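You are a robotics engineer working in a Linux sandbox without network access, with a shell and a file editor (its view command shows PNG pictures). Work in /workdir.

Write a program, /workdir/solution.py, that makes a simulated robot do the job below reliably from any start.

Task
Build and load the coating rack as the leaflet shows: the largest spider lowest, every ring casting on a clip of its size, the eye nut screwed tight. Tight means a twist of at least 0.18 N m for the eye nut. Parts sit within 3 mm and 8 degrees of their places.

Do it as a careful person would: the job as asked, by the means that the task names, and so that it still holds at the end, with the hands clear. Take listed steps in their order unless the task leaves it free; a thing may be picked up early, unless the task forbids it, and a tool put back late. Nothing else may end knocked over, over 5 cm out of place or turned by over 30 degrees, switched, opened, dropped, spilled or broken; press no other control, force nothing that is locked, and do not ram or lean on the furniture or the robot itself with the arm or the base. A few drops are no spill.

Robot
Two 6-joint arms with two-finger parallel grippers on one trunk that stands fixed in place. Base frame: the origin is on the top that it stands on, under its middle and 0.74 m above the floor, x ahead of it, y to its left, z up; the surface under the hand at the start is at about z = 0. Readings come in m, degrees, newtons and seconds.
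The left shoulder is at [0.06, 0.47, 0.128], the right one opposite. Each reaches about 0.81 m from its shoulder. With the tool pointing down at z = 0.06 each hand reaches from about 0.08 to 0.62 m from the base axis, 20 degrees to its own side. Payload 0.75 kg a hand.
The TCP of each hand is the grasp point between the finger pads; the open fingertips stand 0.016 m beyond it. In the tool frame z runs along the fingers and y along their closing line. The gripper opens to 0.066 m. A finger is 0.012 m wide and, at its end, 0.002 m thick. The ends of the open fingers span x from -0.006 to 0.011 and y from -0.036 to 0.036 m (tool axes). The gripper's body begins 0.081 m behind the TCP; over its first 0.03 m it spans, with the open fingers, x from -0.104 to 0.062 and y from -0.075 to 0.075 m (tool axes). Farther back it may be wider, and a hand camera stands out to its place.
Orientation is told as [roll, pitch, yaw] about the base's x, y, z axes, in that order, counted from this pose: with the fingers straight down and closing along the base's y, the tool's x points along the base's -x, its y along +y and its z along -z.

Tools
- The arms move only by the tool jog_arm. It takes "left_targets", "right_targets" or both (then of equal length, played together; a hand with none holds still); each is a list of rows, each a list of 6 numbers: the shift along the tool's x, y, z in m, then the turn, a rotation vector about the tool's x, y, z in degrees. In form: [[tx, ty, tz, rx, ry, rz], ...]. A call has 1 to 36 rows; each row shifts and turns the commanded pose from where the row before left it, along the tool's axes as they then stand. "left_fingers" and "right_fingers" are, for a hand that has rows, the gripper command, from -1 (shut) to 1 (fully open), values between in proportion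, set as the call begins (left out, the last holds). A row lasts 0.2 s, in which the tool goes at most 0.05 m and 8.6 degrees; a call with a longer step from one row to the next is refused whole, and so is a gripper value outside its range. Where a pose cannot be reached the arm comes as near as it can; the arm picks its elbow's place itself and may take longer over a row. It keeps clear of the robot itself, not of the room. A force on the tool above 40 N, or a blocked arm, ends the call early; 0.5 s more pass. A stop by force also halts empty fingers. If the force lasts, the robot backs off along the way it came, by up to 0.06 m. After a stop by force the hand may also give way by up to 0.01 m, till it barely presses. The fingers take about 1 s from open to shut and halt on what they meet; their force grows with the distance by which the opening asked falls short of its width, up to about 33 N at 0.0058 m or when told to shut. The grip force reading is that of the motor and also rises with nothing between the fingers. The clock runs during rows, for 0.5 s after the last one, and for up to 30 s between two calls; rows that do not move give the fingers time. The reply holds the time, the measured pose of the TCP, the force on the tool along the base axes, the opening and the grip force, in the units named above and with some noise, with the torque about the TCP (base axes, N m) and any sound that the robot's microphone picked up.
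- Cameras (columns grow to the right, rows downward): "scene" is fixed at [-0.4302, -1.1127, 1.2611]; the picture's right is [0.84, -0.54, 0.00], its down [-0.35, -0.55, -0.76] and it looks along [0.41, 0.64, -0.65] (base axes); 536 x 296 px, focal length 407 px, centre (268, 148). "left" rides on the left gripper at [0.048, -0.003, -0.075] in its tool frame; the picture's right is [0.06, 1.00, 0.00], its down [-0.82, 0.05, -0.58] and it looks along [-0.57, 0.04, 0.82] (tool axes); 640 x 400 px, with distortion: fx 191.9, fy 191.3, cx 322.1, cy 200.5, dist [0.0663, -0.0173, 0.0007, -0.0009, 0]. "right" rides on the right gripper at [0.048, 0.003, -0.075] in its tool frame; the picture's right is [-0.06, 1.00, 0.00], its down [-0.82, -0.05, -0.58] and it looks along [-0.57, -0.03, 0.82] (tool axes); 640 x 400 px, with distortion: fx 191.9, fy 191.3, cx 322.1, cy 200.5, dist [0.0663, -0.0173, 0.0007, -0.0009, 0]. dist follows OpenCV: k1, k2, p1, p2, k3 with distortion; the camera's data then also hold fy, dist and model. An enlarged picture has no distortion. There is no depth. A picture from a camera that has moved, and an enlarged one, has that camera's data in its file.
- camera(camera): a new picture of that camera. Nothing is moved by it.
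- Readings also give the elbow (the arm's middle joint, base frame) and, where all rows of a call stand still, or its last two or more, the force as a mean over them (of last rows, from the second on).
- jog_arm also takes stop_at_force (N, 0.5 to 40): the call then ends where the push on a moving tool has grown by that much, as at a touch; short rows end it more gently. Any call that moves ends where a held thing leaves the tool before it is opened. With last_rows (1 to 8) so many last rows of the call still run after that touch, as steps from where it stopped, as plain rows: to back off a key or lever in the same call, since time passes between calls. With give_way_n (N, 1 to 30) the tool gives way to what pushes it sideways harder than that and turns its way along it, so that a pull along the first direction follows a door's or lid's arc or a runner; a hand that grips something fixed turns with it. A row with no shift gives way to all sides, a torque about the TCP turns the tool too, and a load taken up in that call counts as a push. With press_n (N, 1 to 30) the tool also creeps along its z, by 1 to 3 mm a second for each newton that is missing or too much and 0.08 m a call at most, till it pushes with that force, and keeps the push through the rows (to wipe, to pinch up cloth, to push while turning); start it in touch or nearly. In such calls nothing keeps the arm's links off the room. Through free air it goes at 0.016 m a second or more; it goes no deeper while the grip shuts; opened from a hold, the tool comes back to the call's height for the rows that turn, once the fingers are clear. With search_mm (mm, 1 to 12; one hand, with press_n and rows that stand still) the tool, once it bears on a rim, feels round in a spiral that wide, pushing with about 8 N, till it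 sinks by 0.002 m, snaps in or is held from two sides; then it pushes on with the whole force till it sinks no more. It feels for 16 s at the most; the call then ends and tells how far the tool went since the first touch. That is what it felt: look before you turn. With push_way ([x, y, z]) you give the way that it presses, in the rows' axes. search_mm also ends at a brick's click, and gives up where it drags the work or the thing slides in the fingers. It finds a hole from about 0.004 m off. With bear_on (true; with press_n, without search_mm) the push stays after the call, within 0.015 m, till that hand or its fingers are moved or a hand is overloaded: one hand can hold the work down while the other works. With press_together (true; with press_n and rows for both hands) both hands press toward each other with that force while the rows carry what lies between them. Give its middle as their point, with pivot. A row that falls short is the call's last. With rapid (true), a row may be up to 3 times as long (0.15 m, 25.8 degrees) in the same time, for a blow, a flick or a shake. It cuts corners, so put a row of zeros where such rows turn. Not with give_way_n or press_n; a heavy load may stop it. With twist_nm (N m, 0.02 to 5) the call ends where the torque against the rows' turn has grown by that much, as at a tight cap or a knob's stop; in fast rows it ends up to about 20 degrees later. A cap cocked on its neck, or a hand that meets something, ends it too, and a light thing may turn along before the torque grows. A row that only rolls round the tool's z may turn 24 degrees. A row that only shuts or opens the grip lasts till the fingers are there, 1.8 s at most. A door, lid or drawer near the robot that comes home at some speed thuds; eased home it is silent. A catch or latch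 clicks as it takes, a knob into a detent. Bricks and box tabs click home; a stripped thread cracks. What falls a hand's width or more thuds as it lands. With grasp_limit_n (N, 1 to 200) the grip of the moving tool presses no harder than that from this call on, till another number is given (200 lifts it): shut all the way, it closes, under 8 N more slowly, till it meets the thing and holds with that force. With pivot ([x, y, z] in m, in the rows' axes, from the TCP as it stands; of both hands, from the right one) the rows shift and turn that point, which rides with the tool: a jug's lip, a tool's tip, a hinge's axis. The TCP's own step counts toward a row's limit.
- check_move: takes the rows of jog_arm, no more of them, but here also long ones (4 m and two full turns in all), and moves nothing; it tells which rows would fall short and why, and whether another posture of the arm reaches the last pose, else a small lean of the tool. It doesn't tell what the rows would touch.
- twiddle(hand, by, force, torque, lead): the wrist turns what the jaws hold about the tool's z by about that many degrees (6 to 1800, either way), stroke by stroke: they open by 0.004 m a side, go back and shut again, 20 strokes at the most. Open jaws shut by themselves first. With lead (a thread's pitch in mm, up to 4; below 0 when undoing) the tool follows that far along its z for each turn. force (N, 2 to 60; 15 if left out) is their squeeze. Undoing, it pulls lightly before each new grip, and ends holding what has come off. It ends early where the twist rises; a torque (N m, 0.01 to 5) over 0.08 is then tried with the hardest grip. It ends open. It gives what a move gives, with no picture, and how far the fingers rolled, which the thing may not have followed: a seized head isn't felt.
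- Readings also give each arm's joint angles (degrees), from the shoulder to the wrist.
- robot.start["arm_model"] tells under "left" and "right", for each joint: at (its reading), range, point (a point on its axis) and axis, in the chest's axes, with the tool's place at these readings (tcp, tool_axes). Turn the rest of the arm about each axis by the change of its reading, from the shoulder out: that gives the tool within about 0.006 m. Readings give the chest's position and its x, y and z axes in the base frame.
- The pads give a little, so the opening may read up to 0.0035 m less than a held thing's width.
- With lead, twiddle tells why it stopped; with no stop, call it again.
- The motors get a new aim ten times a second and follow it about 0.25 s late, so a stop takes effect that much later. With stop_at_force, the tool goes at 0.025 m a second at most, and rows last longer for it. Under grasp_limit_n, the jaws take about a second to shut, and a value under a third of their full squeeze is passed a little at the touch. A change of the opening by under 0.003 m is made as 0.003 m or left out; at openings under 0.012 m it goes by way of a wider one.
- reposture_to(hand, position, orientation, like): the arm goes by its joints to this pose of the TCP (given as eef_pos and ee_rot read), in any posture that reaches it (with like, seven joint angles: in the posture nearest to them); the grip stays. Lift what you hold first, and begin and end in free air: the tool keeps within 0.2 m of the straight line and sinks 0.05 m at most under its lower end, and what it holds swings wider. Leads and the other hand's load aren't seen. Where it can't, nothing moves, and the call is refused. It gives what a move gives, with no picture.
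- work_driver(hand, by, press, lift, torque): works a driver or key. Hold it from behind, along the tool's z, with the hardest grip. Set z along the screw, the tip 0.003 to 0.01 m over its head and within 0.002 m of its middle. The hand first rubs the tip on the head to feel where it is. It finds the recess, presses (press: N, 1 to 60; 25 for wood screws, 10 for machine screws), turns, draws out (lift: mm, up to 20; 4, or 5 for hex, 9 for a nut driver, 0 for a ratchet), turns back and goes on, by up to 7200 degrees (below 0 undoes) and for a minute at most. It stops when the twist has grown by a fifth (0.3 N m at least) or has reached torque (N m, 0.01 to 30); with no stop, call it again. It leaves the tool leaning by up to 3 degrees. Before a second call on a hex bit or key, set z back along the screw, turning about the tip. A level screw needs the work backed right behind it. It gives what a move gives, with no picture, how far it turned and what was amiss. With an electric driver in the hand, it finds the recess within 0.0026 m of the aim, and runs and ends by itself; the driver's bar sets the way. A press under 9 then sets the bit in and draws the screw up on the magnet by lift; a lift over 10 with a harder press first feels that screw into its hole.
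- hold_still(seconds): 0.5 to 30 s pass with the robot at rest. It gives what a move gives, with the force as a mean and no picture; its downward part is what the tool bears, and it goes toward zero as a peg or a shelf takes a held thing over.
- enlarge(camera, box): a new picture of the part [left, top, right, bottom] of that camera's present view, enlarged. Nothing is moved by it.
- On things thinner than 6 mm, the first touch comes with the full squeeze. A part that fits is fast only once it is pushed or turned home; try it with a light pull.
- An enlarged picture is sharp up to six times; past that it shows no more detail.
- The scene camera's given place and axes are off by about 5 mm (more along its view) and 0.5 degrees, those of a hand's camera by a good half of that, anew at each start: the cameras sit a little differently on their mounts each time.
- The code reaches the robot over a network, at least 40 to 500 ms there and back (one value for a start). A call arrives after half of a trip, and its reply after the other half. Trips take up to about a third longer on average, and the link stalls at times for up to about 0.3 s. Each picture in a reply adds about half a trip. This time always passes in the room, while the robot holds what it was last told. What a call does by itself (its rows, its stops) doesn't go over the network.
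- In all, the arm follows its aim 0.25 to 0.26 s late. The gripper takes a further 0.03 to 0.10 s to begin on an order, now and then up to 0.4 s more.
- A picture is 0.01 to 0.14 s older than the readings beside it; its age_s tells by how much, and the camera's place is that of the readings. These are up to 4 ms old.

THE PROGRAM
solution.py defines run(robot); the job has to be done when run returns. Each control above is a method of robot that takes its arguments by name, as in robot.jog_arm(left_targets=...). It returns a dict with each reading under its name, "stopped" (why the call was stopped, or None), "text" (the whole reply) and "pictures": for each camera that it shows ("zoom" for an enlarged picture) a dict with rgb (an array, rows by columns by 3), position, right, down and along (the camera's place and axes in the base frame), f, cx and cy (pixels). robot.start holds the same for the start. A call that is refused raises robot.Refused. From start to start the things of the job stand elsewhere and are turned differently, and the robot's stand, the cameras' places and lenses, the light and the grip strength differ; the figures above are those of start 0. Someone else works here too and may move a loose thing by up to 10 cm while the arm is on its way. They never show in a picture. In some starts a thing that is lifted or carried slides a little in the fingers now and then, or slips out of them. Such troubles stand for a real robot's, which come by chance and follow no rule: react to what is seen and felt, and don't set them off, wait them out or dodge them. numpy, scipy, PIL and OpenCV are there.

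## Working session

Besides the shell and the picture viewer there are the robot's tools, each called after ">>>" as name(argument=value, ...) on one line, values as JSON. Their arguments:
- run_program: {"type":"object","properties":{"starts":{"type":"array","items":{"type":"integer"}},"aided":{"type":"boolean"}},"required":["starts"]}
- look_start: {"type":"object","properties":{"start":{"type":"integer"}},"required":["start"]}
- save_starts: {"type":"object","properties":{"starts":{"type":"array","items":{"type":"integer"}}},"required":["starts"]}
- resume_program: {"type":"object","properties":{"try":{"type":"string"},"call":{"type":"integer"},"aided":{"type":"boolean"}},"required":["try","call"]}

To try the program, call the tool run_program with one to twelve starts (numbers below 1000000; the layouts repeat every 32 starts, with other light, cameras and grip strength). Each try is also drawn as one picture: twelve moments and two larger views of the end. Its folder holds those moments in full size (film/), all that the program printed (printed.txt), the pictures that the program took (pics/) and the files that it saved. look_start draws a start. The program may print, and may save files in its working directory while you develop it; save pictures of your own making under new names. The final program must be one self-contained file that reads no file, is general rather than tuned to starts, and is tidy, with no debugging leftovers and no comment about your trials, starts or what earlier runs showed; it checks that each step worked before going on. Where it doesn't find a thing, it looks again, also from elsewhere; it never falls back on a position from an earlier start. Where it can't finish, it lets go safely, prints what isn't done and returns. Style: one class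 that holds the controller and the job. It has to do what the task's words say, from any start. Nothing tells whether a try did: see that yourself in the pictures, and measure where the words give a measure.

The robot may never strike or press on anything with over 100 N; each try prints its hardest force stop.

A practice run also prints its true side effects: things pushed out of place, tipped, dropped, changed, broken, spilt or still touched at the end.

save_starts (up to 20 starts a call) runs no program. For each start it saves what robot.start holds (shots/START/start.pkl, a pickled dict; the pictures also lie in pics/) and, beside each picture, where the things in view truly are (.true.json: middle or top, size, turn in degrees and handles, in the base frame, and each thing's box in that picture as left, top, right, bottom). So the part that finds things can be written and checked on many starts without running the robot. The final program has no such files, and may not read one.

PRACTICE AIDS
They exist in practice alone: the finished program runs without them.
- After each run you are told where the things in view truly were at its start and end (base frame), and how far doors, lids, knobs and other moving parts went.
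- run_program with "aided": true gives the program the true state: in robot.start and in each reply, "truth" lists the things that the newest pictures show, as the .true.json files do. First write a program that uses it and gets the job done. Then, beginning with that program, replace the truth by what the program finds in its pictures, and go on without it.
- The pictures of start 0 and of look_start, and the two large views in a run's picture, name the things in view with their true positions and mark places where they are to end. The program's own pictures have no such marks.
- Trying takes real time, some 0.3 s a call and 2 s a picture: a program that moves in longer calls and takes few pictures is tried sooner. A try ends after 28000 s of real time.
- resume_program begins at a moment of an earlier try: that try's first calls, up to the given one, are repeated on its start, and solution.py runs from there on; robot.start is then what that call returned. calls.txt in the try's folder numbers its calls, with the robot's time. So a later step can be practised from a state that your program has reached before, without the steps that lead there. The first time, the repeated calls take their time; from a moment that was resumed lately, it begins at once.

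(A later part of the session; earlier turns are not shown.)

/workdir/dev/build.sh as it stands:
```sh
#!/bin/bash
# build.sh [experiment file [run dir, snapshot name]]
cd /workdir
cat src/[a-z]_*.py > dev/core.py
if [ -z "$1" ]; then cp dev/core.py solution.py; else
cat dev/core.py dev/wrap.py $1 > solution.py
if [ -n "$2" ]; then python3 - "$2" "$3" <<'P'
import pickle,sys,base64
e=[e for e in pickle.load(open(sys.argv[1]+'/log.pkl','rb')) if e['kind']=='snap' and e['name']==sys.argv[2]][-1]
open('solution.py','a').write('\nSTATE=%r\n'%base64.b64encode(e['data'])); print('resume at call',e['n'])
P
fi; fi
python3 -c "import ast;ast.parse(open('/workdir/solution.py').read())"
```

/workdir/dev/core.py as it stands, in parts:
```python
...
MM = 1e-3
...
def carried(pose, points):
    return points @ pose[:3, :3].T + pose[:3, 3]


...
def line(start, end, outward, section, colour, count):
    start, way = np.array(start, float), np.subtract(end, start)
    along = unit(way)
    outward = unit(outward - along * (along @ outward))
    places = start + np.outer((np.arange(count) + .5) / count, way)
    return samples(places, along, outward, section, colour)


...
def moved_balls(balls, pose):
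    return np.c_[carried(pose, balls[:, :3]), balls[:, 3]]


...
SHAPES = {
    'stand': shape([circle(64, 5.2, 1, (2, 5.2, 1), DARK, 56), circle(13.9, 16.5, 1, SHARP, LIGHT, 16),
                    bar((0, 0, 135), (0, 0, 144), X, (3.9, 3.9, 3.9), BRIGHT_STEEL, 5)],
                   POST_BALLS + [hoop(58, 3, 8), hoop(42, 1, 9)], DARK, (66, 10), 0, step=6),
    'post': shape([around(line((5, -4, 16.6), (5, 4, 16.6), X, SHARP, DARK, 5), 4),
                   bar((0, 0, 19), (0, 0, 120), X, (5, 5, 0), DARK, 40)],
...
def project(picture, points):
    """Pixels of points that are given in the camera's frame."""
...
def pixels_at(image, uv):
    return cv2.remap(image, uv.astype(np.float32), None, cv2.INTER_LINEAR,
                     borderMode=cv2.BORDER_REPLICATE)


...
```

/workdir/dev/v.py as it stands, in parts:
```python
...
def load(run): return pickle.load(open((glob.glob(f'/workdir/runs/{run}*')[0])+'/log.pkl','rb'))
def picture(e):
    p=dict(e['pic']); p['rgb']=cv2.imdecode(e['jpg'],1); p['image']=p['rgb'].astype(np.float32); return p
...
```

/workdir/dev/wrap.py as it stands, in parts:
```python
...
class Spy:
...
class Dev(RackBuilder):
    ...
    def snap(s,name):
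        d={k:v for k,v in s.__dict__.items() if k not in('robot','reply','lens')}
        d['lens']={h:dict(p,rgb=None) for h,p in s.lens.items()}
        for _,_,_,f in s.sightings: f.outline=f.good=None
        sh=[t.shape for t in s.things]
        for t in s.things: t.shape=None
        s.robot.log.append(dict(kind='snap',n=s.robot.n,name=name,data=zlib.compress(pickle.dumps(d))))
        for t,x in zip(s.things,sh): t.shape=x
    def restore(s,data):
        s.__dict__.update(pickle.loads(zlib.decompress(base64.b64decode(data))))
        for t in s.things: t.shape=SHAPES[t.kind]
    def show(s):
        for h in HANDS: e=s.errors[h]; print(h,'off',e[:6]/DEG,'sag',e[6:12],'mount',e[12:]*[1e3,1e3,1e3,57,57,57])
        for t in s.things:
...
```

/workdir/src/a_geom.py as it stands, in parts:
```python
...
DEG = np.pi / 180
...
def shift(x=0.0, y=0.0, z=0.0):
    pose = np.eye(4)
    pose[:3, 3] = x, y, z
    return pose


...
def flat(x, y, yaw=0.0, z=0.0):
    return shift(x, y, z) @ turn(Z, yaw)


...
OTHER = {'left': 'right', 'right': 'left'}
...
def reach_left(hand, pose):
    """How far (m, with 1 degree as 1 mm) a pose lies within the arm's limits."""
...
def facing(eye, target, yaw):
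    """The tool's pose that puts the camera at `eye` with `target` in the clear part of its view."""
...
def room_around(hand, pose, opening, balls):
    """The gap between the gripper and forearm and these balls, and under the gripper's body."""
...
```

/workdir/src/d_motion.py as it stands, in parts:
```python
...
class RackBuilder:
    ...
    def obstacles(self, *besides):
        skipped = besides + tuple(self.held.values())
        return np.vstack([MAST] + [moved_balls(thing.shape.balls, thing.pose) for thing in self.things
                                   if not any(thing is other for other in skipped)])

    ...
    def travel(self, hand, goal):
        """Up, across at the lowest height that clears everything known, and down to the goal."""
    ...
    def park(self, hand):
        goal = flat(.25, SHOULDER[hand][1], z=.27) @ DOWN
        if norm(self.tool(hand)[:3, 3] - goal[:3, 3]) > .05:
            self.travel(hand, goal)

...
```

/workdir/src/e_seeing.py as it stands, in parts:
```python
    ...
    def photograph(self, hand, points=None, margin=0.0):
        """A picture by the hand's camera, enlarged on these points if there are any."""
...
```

View /workdir/view/a.png

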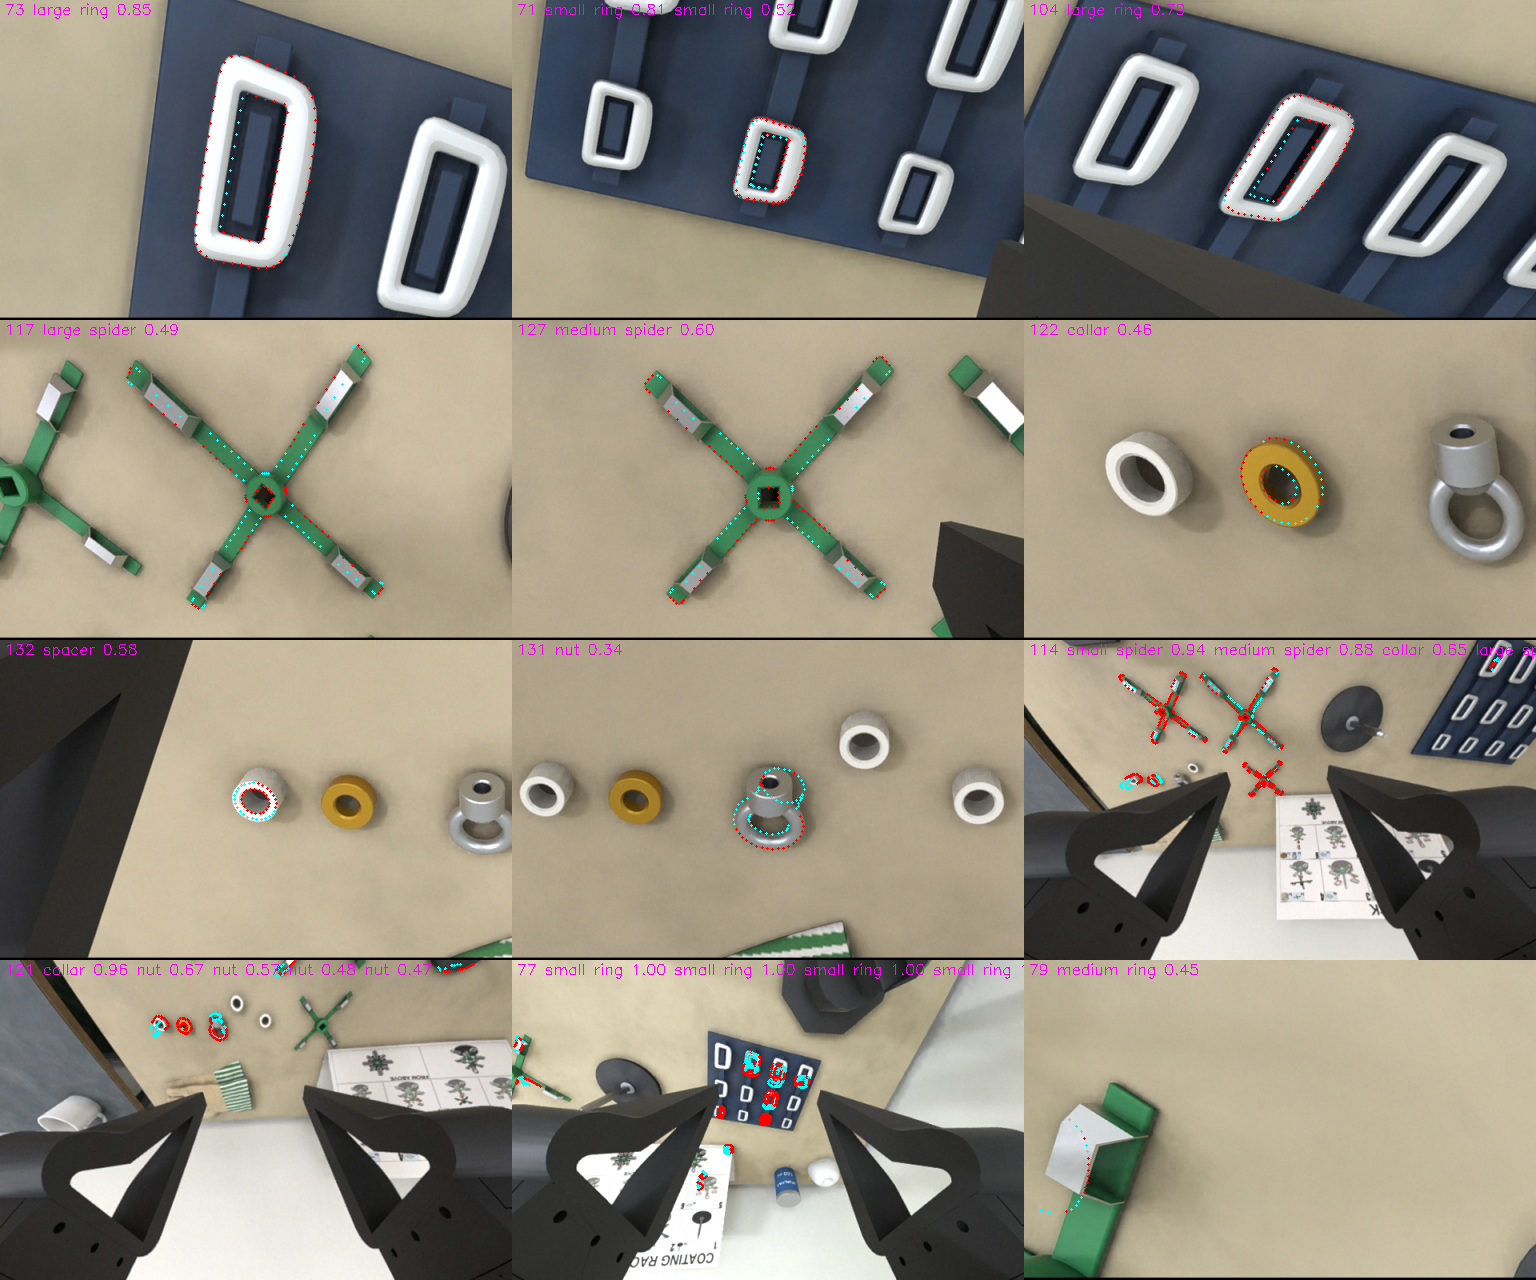

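```bash
cd /workdir && cat > dev/x2.py <<'E'
def experiment(b):
    b.restore(STATE)
    T=pickle.loads(base64.b64decode(TRUTH))
    for name,c,h,rad in T:
        b.park(OTHER[h]); n=0
        for k in range(400):
            az=b.random.uniform(-np.pi,np.pi); el=[85,60,60,40,40][n]*DEG; d=.15 if rad<.05 else .19
            eye=c+d*np.array([np.cos(az)*np.cos(el),np.sin(az)*np.cos(el),np.sin(el)])
            pose=facing(eye,c,b.random.uniform(-np.pi,np.pi))
            balls=np.vstack([b.obstacles(),moved_balls(SHAPES['leaflet'].balls,flat(.49,-.12))])
            if reach_left(h,pose)>.01 and pose[2,3]>.045 and room_around(h,pose,.066,balls)>.025 and pose[0,3]<.46:
                b.travel(h,pose); b.photograph(h,c+rad*np.array([X,-X,Y,-Y]),.003); b.robot.log[-1]['what']=name; b.robot.log[-1]['c']=c; n+=1
                if n==5: break
        print(name,n)
E
python3 - <<'E'
import json,glob
print(glob.glob('/workdir/shots/11/pics/*'))
for f in glob.glob('/workdir/shots/11/pics/*true.json'):
    d=json.load(open(f)); d=d if isinstance(d,list) else d.get('things',d)
    for t in d: print(f[-20:],t['name'],t['centre'],t['size'],t['yaw'])
E
```

```text
['/workdir/shots/11/pics/000_scene.png', '/workdir/shots/11/pics/000_left.json', '/workdir/shots/11/pics/000_left.png', '/workdir/shots/11/pics/000_scene.json', '/workdir/shots/11/pics/000_scene.true.json', '/workdir/shots/11/pics/000_right.true.json', '/workdir/shots/11/pics/000_right.png', '/workdir/shots/11/pics/000_left.true.json', '/workdir/shots/11/pics/000_right.json']
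/000_scene.true.json spacer [0.427, -0.327, 0.008] [0.022, 0.022, 0.016] -91.0
/000_scene.true.json large spider [0.285, -0.225, 0.01] [0.209, 0.209, 0.02] -45.0
/000_scene.true.json large ring casting [0.255, 0.439, 0.023] [0.054, 0.035, 0.005] -10.0
/000_scene.true.json large ring casting [0.243, 0.374, 0.023] [0.054, 0.035, 0.005] -10.0
/000_scene.true.json large ring casting [0.232, 0.309, 0.023] [0.054, 0.035, 0.005] -10.0
/000_scene.true.json large ring casting [0.221, 0.244, 0.023] [0.054, 0.035, 0.005] -10.0
/000_scene.true.json spacer [0.395, -0.383, 0.008] [0.022, 0.022, 0.016] -90.0
/000_scene.true.json medium spider [0.27, -0.395, 0.01] [0.174, 0.174, 0.02] -45.0
/000_scene.true.json medium ring casting [0.332, 0.426, 0.023] [0.045, 0.031, 0.005] -10.0
/000_scene.true.json medium ring casting [0.32, 0.361, 0.023] [0.045, 0.031, 0.005] -10.0
/000_scene.true.json medium ring casting [0.309, 0.296, 0.023] [0.045, 0.031, 0.005] -10.0
/000_scene.true.json medium ring casting [0.298, 0.231, 0.023] [0.045, 0.031, 0.005] -10.0
/000_scene.true.json spacer [0.422, -0.55, 0.008] [0.022, 0.022, 0.016] 75.0
/000_scene.true.json small spider [0.445, -0.205, 0.01] [0.14, 0.14, 0.02] -45.0
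/000_scene.true.json small ring casting [0.399, 0.414, 0.023] [0.035, 0.027, 0.005] -10.0
/000_scene.true.json small ring casting [0.387, 0.349, 0.023] [0.035, 0.027, 0.005] -10.0
/000_right.true.json spacer [0.427, -0.327, 0.008] [0.022, 0.022, 0.016] -91.0
/000_right.true.json large spider [0.285, -0.225, 0.01] [0.209, 0.209, 0.02] -45.0
/000_right.true.json large ring casting [0.255, 0.439, 0.023] [0.054, 0.035, 0.005] -10.0
/000_right.true.json large ring casting [0.243, 0.374, 0.023] [0.054, 0.035, 0.005] -10.0
/000_right.true.json large ring casting [0.232, 0.309, 0.023] [0.054, 0.035, 0.005] -10.0
/000_right.true.json large ring casting [0.221, 0.244, 0.023] [0.054, 0.035, 0.005] -10.0
/000_right.true.json spacer [0.395, -0.383, 0.008] [0.022, 0.022, 0.016] -90.0
/000_right.true.json medium spider [0.27, -0.395, 0.01] [0.174, 0.174, 0.02] -45.0
/000_right.true.json medium ring casting [0.332, 0.426, 0.023] [0.045, 0.031, 0.005] -10.0
/000_right.true.json medium ring casting [0.32, 0.361, 0.023] [0.045, 0.031, 0.005] -10.0
/000_right.true.json medium ring casting [0.309, 0.296, 0.023] [0.045, 0.031, 0.005] -10.0
/000_right.true.json medium ring casting [0.298, 0.231, 0.023] [0.045, 0.031, 0.005] -10.0
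/000_right.true.json spacer [0.422, -0.55, 0.008] [0.022, 0.022, 0.016] 75.0
/000_right.true.json small spider [0.445, -0.205, 0.01] [0.14, 0.14, 0.02] -45.0
/000_right.true.json small ring casting [0.399, 0.414, 0.023] [0.035, 0.027, 0.005] -10.0
/000_right.true.json small ring casting [0.387, 0.349, 0.023] [0.035, 0.027, 0.005] -10.0
s/000_left.true.json spacer [0.427, -0.327, 0.008] [0.022, 0.022, 0.016] -91.0
s/000_left.true.json large spider [0.285, -0.225, 0.01] [0.209, 0.209, 0.02] -45.0
s/000_left.true.json large ring casting [0.255, 0.439, 0.023] [0.054, 0.035, 0.005] -10.0
s/000_left.true.json large ring casting [0.243, 0.374, 0.023] [0.054, 0.035, 0.005] -10.0
s/000_left.true.json large ring casting [0.232, 0.309, 0.023] [0.054, 0.035, 0.005] -10.0
s/000_left.true.json large ring casting [0.221, 0.244, 0.023] [0.054, 0.035, 0.005] -10.0
s/000_left.true.json spacer [0.395, -0.383, 0.008] [0.022, 0.022, 0.016] -90.0
s/000_left.true.json medium spider [0.27, -0.395, 0.01] [0.174, 0.174, 0.02] -45.0
s/000_left.true.json medium ring casting [0.332, 0.426, 0.023] [0.045, 0.031, 0.005] -10.0
s/000_left.true.json medium ring casting [0.32, 0.361, 0.023] [0.045, 0.031, 0.005] -10.0
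s/000_left.true.json medium ring casting [0.309, 0.296, 0.023] [0.045, 0.031, 0.005] -10.0
s/000_left.true.json medium ring casting [0.298, 0.231, 0.023] [0.045, 0.031, 0.005] -10.0
s/000_left.true.json spacer [0.422, -0.55, 0.008] [0.022, 0.022, 0.016] 75.0
s/000_left.true.json small spider [0.445, -0.205, 0.01] [0.14, 0.14, 0.02] -45.0
s/000_left.true.json small ring casting [0.399, 0.414, 0.023] [0.035, 0.027, 0.005] -10.0
s/000_left.true.json small ring casting [0.387, 0.349, 0.023] [0.035, 0.027, 0.005] -10.0
```

```bash
cd /workdir && python3 - <<'E'
s=open('dev/x2.py').read()
s=s.replace("T=pickle.loads(base64.b64decode(TRUTH))","T=[(n,np.array(c),h,r) for n,c,h,r in [('large spider',(.285,-.225,.01),'right',.09),('medium spider',(.27,-.395,.01),'right',.08),('small spider',(.445,-.205,.01),'right',.065),('spacer',(.395,-.383,.008),'right',.02),('collar',(.43,-.503,.005),'right',.02),('nut',(.43,-.44,.01),'right',.035),('large ring',(.232,.309,.023),'left',.035),('medium ring',(.309,.296,.023),'left',.03),('small ring',(.387,.349,.023),'left',.025),('post',(.311,.011,.02),'right',.025)]]")
open('dev/x2.py','w').write(s)
E
dev/build.sh dev/x2.py runs/011_start11 cal; ls runs
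```

```text
resume at call 62
002_start1
004_start11
005_start11
006_start1
006_start11
007_start11
008_start11
009_start11
010_start11
011_start11
```

>>> resume_program(try="011_start11", call=62)

```text
start 11: the program crashed; ended at 151 s after 0 calls; force stops 0; side effects: none; picture: runs/012_start11/film.png
truly, at the start (base frame, m): spacer middle [0.427, -0.327, 0.008], turned -91.0 degrees; large spider middle [0.285, -0.225, 0.01], turned -45.0 degrees; large ring casting middle [0.255, 0.439, 0.023], turned -10.0 degrees; large ring casting middle [0.243, 0.374, 0.023], turned -10.0 degrees; large ring casting middle [0.232, 0.309, 0.023], turned -10.0 degrees; large ring casting middle [0.221, 0.244, 0.023], turned -10.0 degrees; spacer middle [0.395, -0.383, 0.008], turned -90.0 degrees; medium spider middle [0.27, -0.395, 0.01], turned -45.0 degrees; medium ring casting middle [0.332, 0.426, 0.023], turned -10.0 degrees; medium ring casting middle [0.32, 0.361, 0.023], turned -10.0 degrees; medium ring casting middle [0.309, 0.296, 0.023], turned -10.0 degrees; medium ring casting middle [0.298, 0.231, 0.023], turned -10.0 degrees; spacer middle [0.422, -0.55, 0.008], turned 75.0 degrees; small spider middle [0.445, -0.205, 0.01], turned -45.0 degrees; small ring casting middle [0.399, 0.414, 0.023], turned -10.0 degrees; small ring casting middle [0.387, 0.349, 0.023], turned -10.0 degrees
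truly, at the end (base frame, m): spacer middle [0.427, -0.327, 0.008], turned -91.0 degrees; large spider middle [0.285, -0.225, 0.01], turned -45.0 degrees; large ring casting middle [0.255, 0.439, 0.023], turned -10.0 degrees; large ring casting middle [0.243, 0.374, 0.023], turned -10.0 degrees; large ring casting middle [0.232, 0.309, 0.023], turned -10.0 degrees; large ring casting middle [0.221, 0.244, 0.023], turned -10.0 degrees; spacer middle [0.395, -0.383, 0.008], turned -90.0 degrees; medium spider middle [0.27, -0.395, 0.01], turned -45.0 degrees; medium ring casting middle [0.332, 0.426, 0.023], turned -10.0 degrees; medium ring casting middle [0.32, 0.361, 0.023], turned -10.0 degrees; medium ring casting middle [0.309, 0.296, 0.023], turned -10.0 degrees; medium ring casting middle [0.298, 0.231, 0.023], turned -10.0 degrees; spacer middle [0.422, -0.55, 0.008], turned 75.0 degrees; small spider middle [0.445, -0.205, 0.01], turned -45.0 degrees; small ring casting middle [0.399, 0.414, 0.023], turned -10.0 degrees; small ring casting middle [0.387, 0.349, 0.023], turned -10.0 degrees
Traceback (most recent call last):
  File "solution.py", line 980, in run
    b=Dev(Spy(robot)); t=time.process_time()
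  File "solution.py", line 522, in __init__
    self.lens = {hand: robot.start['pictures'][hand] for hand in HANDS}
                       ~~~~~~~~~~~~~~~~~~~~~~~^^^^^^
KeyError: 'left'
```

```bash
cd /workdir && python3 - <<'E'
s=open('dev/wrap.py').read()
s=s.replace("""    b=Dev(Spy(robot)); t=time.process_time()
""","""    t=time.process_time()
    if 'STATE' in globals():
        b=Dev.__new__(Dev); b.robot=Spy(robot); b.robot.n=STATE_N; b.restore(STATE)
    else: b=Dev(Spy(robot))
""")
s=s.replace("""if k not in('robot','reply','lens')}""","""if k not in('robot','reply','lens')}
        d['reply']={k:v for k,v in s.reply.items() if k not in('pictures','truth')}""")
s=s.replace("""        for t in s.things: t.shape=SHAPES[t.kind]
""","""        for t in s.things: t.shape=SHAPES[t.kind]
        if not hasattr(s,'reply'): s.reply=s.robot.r.start if 'left_eef_pos' in s.robot.r.start else s.robot.hold_still(seconds=.5)
""")
open('dev/wrap.py','w').write(s)
s=open('dev/build.sh').read()
s=s.replace("""write('\\nSTATE=%r\\n'%base64.b64encode(e['data']))""","""write('\\nSTATE=%r\\nSTATE_N=%d\\n'%(base64.b64encode(e['data']),e['n']))""")
open('dev/build.sh','w').write(s)
s=open('dev/x2.py').read().replace("    b.restore(STATE)\n","")
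open('dev/x2.py','w').write(s)
E
dev/build.sh dev/x2.py runs/011_start11 cal; tail -c 100 solution.py
```

```text
resume at call 62
cL6nU1Cv9pZ/meeu13lbQNJVgW9rg/vwL42ufUUvaXOOtNHy83/w70Vc+lo8x5z3TPTNJsa7u7uEv8LxJ5VcQ=='
STATE_N=62
```

>>> resume_program(try="011_start11", call=62)

```text
start 11: the program ran to its end; ended at 528 s after 112 calls; force stops 0; side effects: none; picture: runs/013_start11/film.png
truly, at the start (base frame, m): spacer middle [0.427, -0.327, 0.008], turned -91.0 degrees; large spider middle [0.285, -0.225, 0.01], turned -45.0 degrees; large ring casting middle [0.255, 0.439, 0.023], turned -10.0 degrees; large ring casting middle [0.243, 0.374, 0.023], turned -10.0 degrees; large ring casting middle [0.232, 0.309, 0.023], turned -10.0 degrees; large ring casting middle [0.221, 0.244, 0.023], turned -10.0 degrees; spacer middle [0.395, -0.383, 0.008], turned -90.0 degrees; medium spider middle [0.27, -0.395, 0.01], turned -45.0 degrees; medium ring casting middle [0.332, 0.426, 0.023], turned -10.0 degrees; medium ring casting middle [0.32, 0.361, 0.023], turned -10.0 degrees; medium ring casting middle [0.309, 0.296, 0.023], turned -10.0 degrees; medium ring casting middle [0.298, 0.231, 0.023], turned -10.0 degrees; spacer middle [0.422, -0.55, 0.008], turned 75.0 degrees; small spider middle [0.445, -0.205, 0.01], turned -45.0 degrees; small ring casting middle [0.399, 0.414, 0.023], turned -10.0 degrees; small ring casting middle [0.387, 0.349, 0.023], turned -10.0 degrees
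truly, at the end (base frame, m): spacer middle [0.427, -0.327, 0.008], turned -91.0 degrees; large spider middle [0.285, -0.225, 0.01], turned -45.0 degrees; large ring casting middle [0.255, 0.439, 0.023], turned -10.0 degrees; large ring casting middle [0.243, 0.374, 0.023], turned -10.0 degrees; large ring casting middle [0.232, 0.309, 0.023], turned -10.0 degrees; large ring casting middle [0.221, 0.244, 0.023], turned -10.0 degrees; spacer middle [0.395, -0.383, 0.008], turned -90.0 degrees; medium spider middle [0.27, -0.395, 0.01], turned -45.0 degrees; medium ring casting middle [0.332, 0.426, 0.023], turned -10.0 degrees; medium ring casting middle [0.32, 0.361, 0.023], turned -10.0 degrees; medium ring casting middle [0.309, 0.296, 0.023], turned -10.0 degrees; medium ring casting middle [0.298, 0.231, 0.023], turned -10.0 degrees; spacer middle [0.422, -0.55, 0.008], turned 75.0 degrees; small spider middle [0.445, -0.205, 0.01], turned -45.0 degrees; small ring casting middle [0.399, 0.414, 0.023], turned -10.0 degrees; small ring casting middle [0.387, 0.349, 0.023], turned -10.0 degrees
large spider 5
medium spider 5
small spider 5
spacer 5
collar 5
nut 5
large ring 5
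medium ring 5
small ring 5
post 0
cpu 4 calls 174
```

```bash
cd /workdir && python3 dev/v.py 013 list | awk '{printf "%s ",$1}'; python3 - <<'E'
import sys; sys.path.insert(0,'dev')
from v import *
L=load('013'); P=[e for e in L if e['kind']=='pic']
for name,sel in (('a',P[:15]),('b',P[15:30]),('c',P[30:])):
    ims=[cv2.resize(picture(e)['rgb'][:,:,::-1],(400,250),interpolation=cv2.INTER_AREA) for e in sel]
    cv2.imwrite(f'view/{name}.png',np.vstack([np.hstack(ims[i:i+5]) for i in range(0,15,5)]))
E
```

```text
65 67 69 72 75 78 81 83 86 89 91 93 95 97 99 101 103 106 110 112 115 117 119 121 124 126 128 131 134 136 140 143 146 148 150 152 154 156 158 160 163 167 169 171 173 
```

View /workdir/view/a.png

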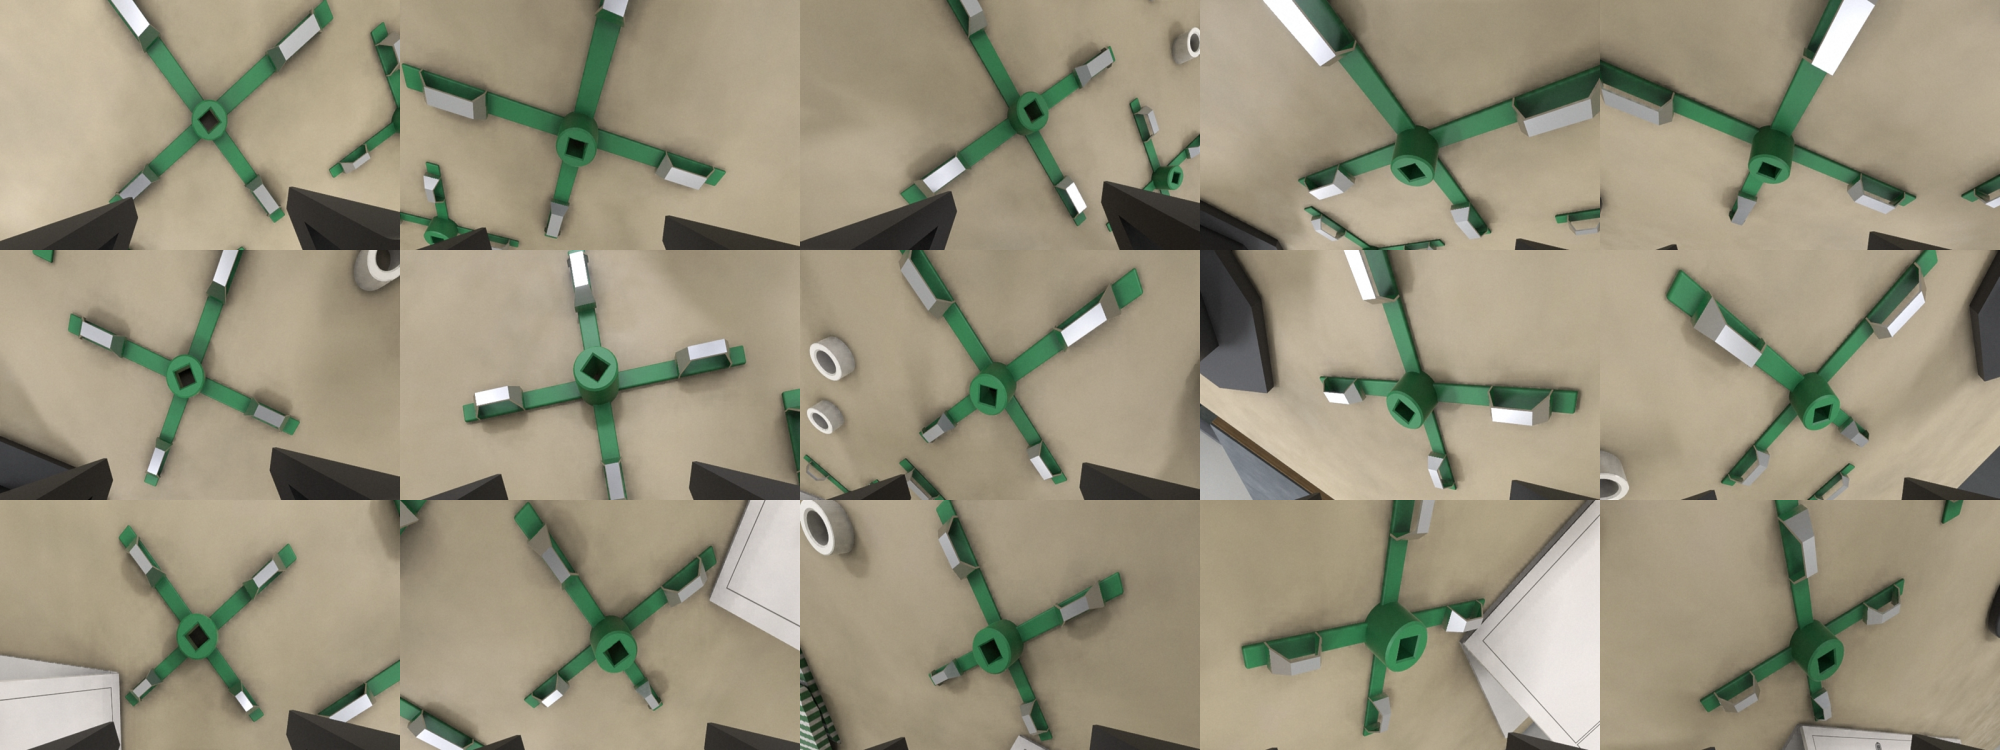

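View /workdir/view/b.png

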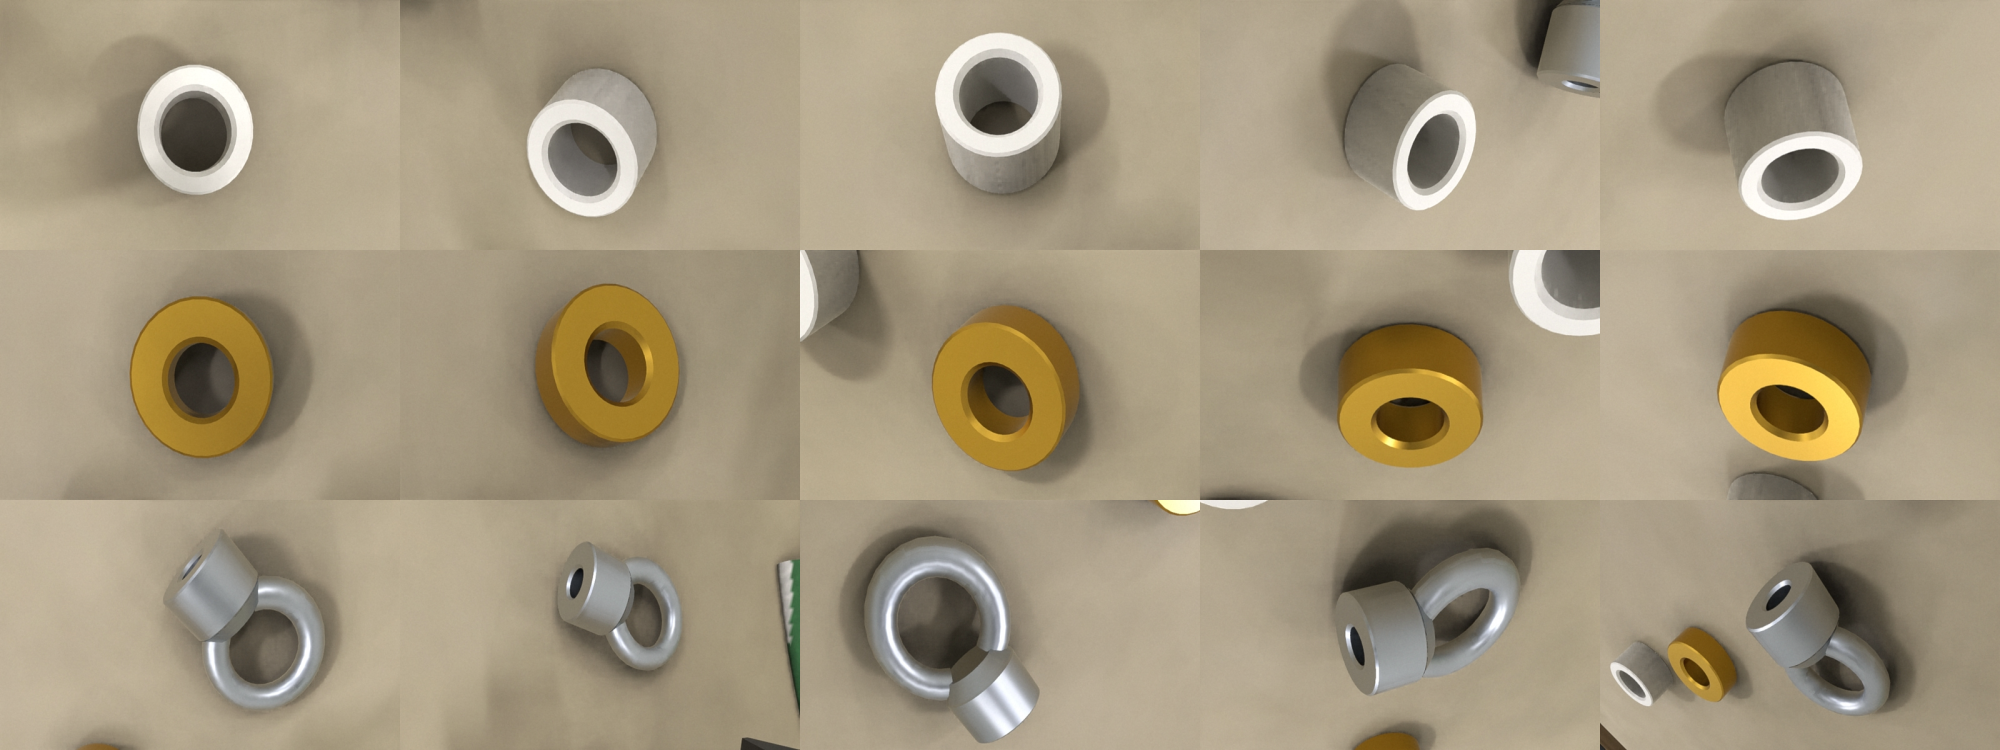

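View /workdir/view/c.png

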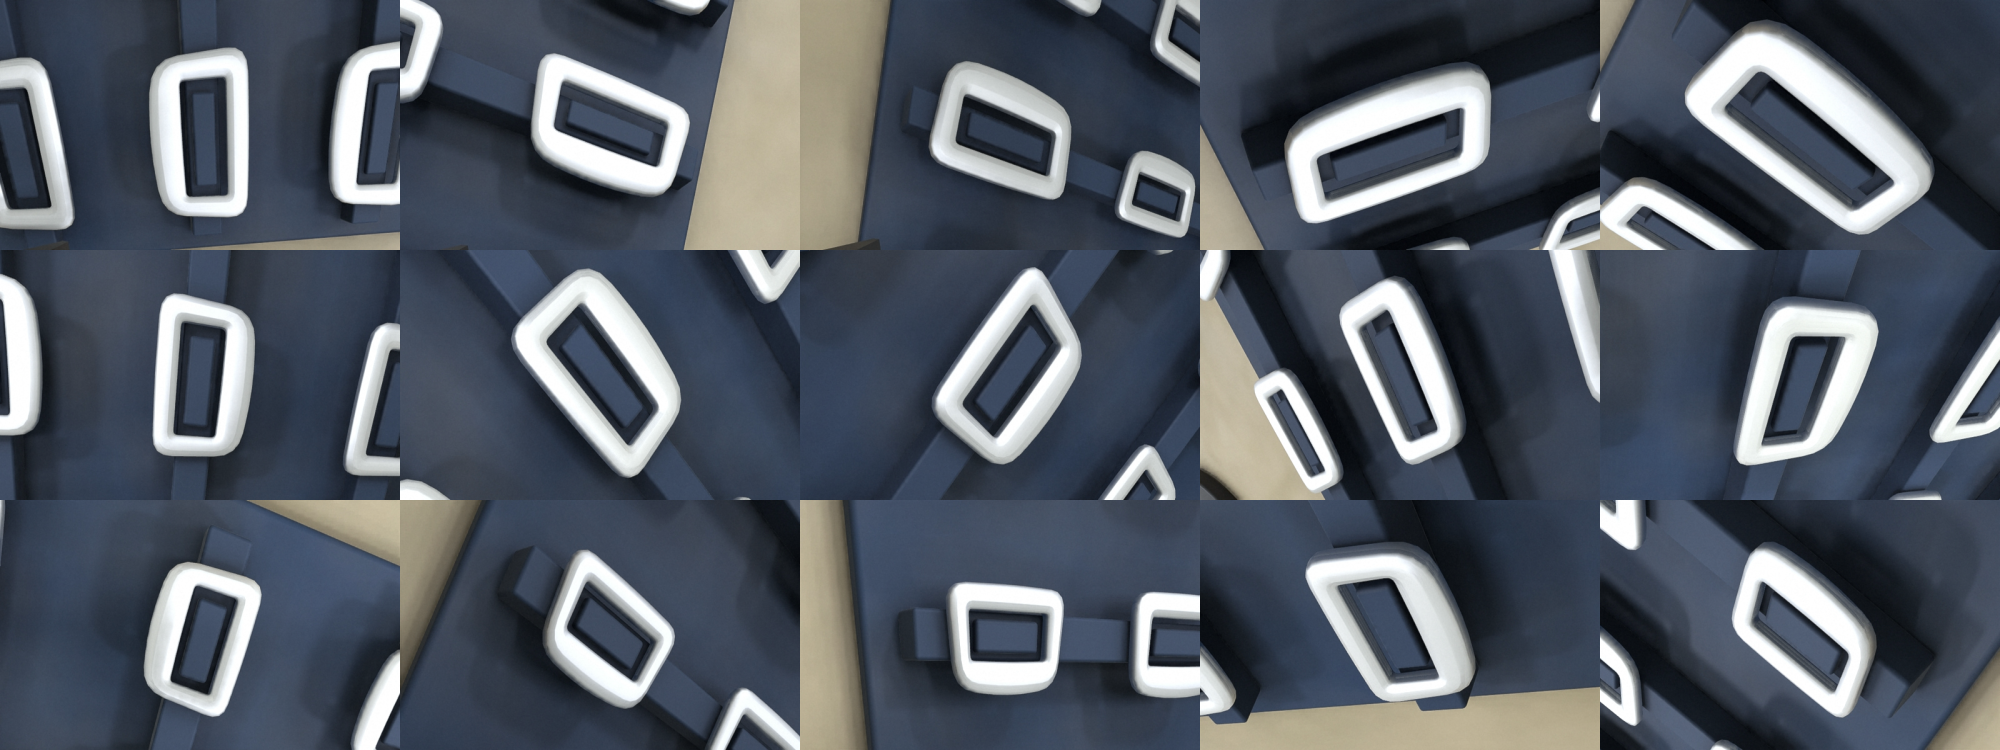

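```bash
cd /workdir && cat > dev/rect.py <<'E'
import sys; sys.path.insert(0,'/workdir/dev')
from v import *
from core import *
def rect(e,pose,z,hx,hy,ppm=12,grid=5):
    p=picture(e); x,y=np.meshgrid(np.arange(-hx,hx,1/ppm),np.arange(hy,-hy,-1/ppm))
    pts=np.dstack([x,y,x*0+z])*MM
    im=pixels_at(p['rgb'],project(p,carried(inv(e['cam'])@pose,pts)))[:,:,::-1].copy()
    ov=im.copy()
    for g in np.arange(-100,101,grid):
        c=(0,0,255) if g==0 else (255,128,0)
        cv2.line(ov,(int((g+hx)*ppm),0),(int((g+hx)*ppm),9999),c,1); cv2.line(ov,(0,int((hy-g)*ppm)),(9999,int((hy-g)*ppm)),c,1)
    return cv2.addWeighted(im,.6,ov,.4,0)
if __name__=='__main__':
    L=load('013'); P=[e for e in L if e['kind']=='pic']
    ims=[rect(P[k],flat(*P[k]['c'][:2],-10*DEG,.02),3,32,22,10) for k in (30,35,40)]
    ims2=[rect(P[k],flat(*P[k]['c'][:2],-10*DEG,.02),3,32,22,10) for k in (32,36,42)]
    cv2.imwrite('view/a.png',np.vstack([np.hstack(ims),np.hstack(ims2)]))
E
python3 dev/rect.py
```

```text
(no output)
```

View /workdir/view/a.png

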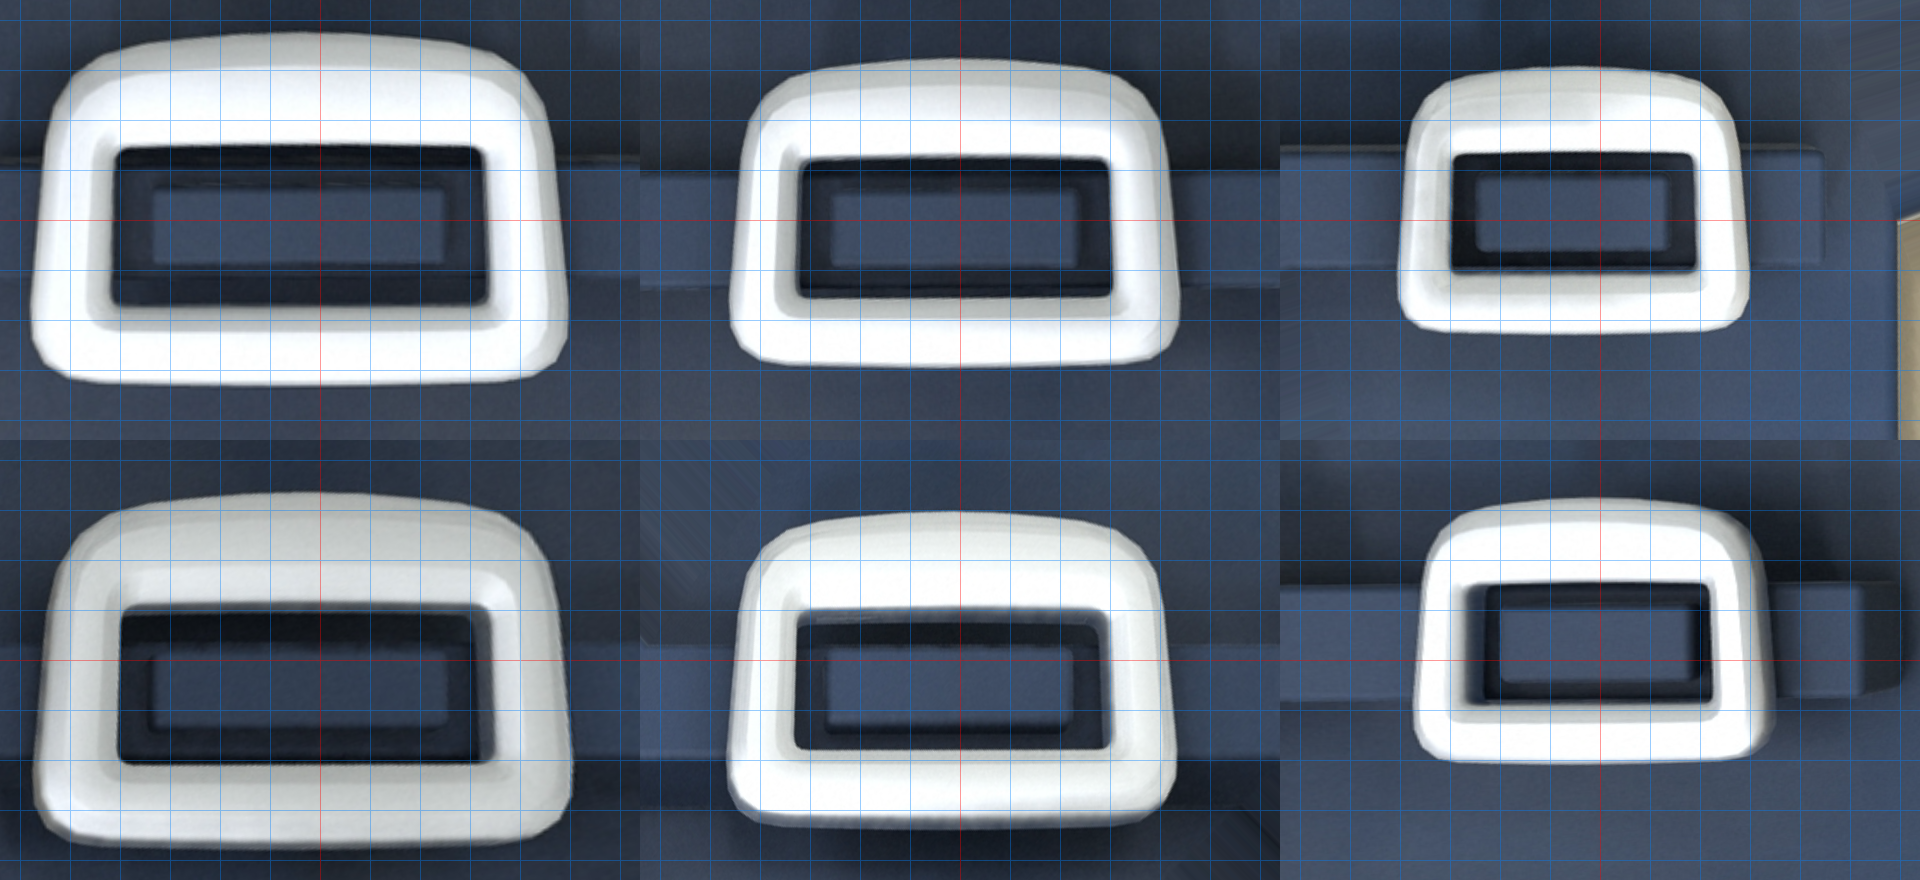

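```bash
cd /workdir && python3 - <<'E'
import sys; sys.path.insert(0,'dev')
from rect import *
L=load('013'); P=[e for e in L if e['kind']=='pic']
rows=[]
for k,R in ((0,74.5),(5,62),(10,50)):
    e=P[k]; best=None
    row=[]
    for a in range(4):
        pose=flat(*e['c'][:2],(45+90*a)*DEG)@shift(R*MM)
        row.append(rect(e,pose,14.75,32,11,7.5))
    rows.append(np.hstack(row))
    rows.append(np.hstack([rect(e,flat(*e['c'][:2],(45+90*a)*DEG)@shift(R*MM),2.6,32,11,7.5) for a in range(4)]))
cv2.imwrite('view/a.png',np.vstack(rows))
E
```

```text
(no output)
```

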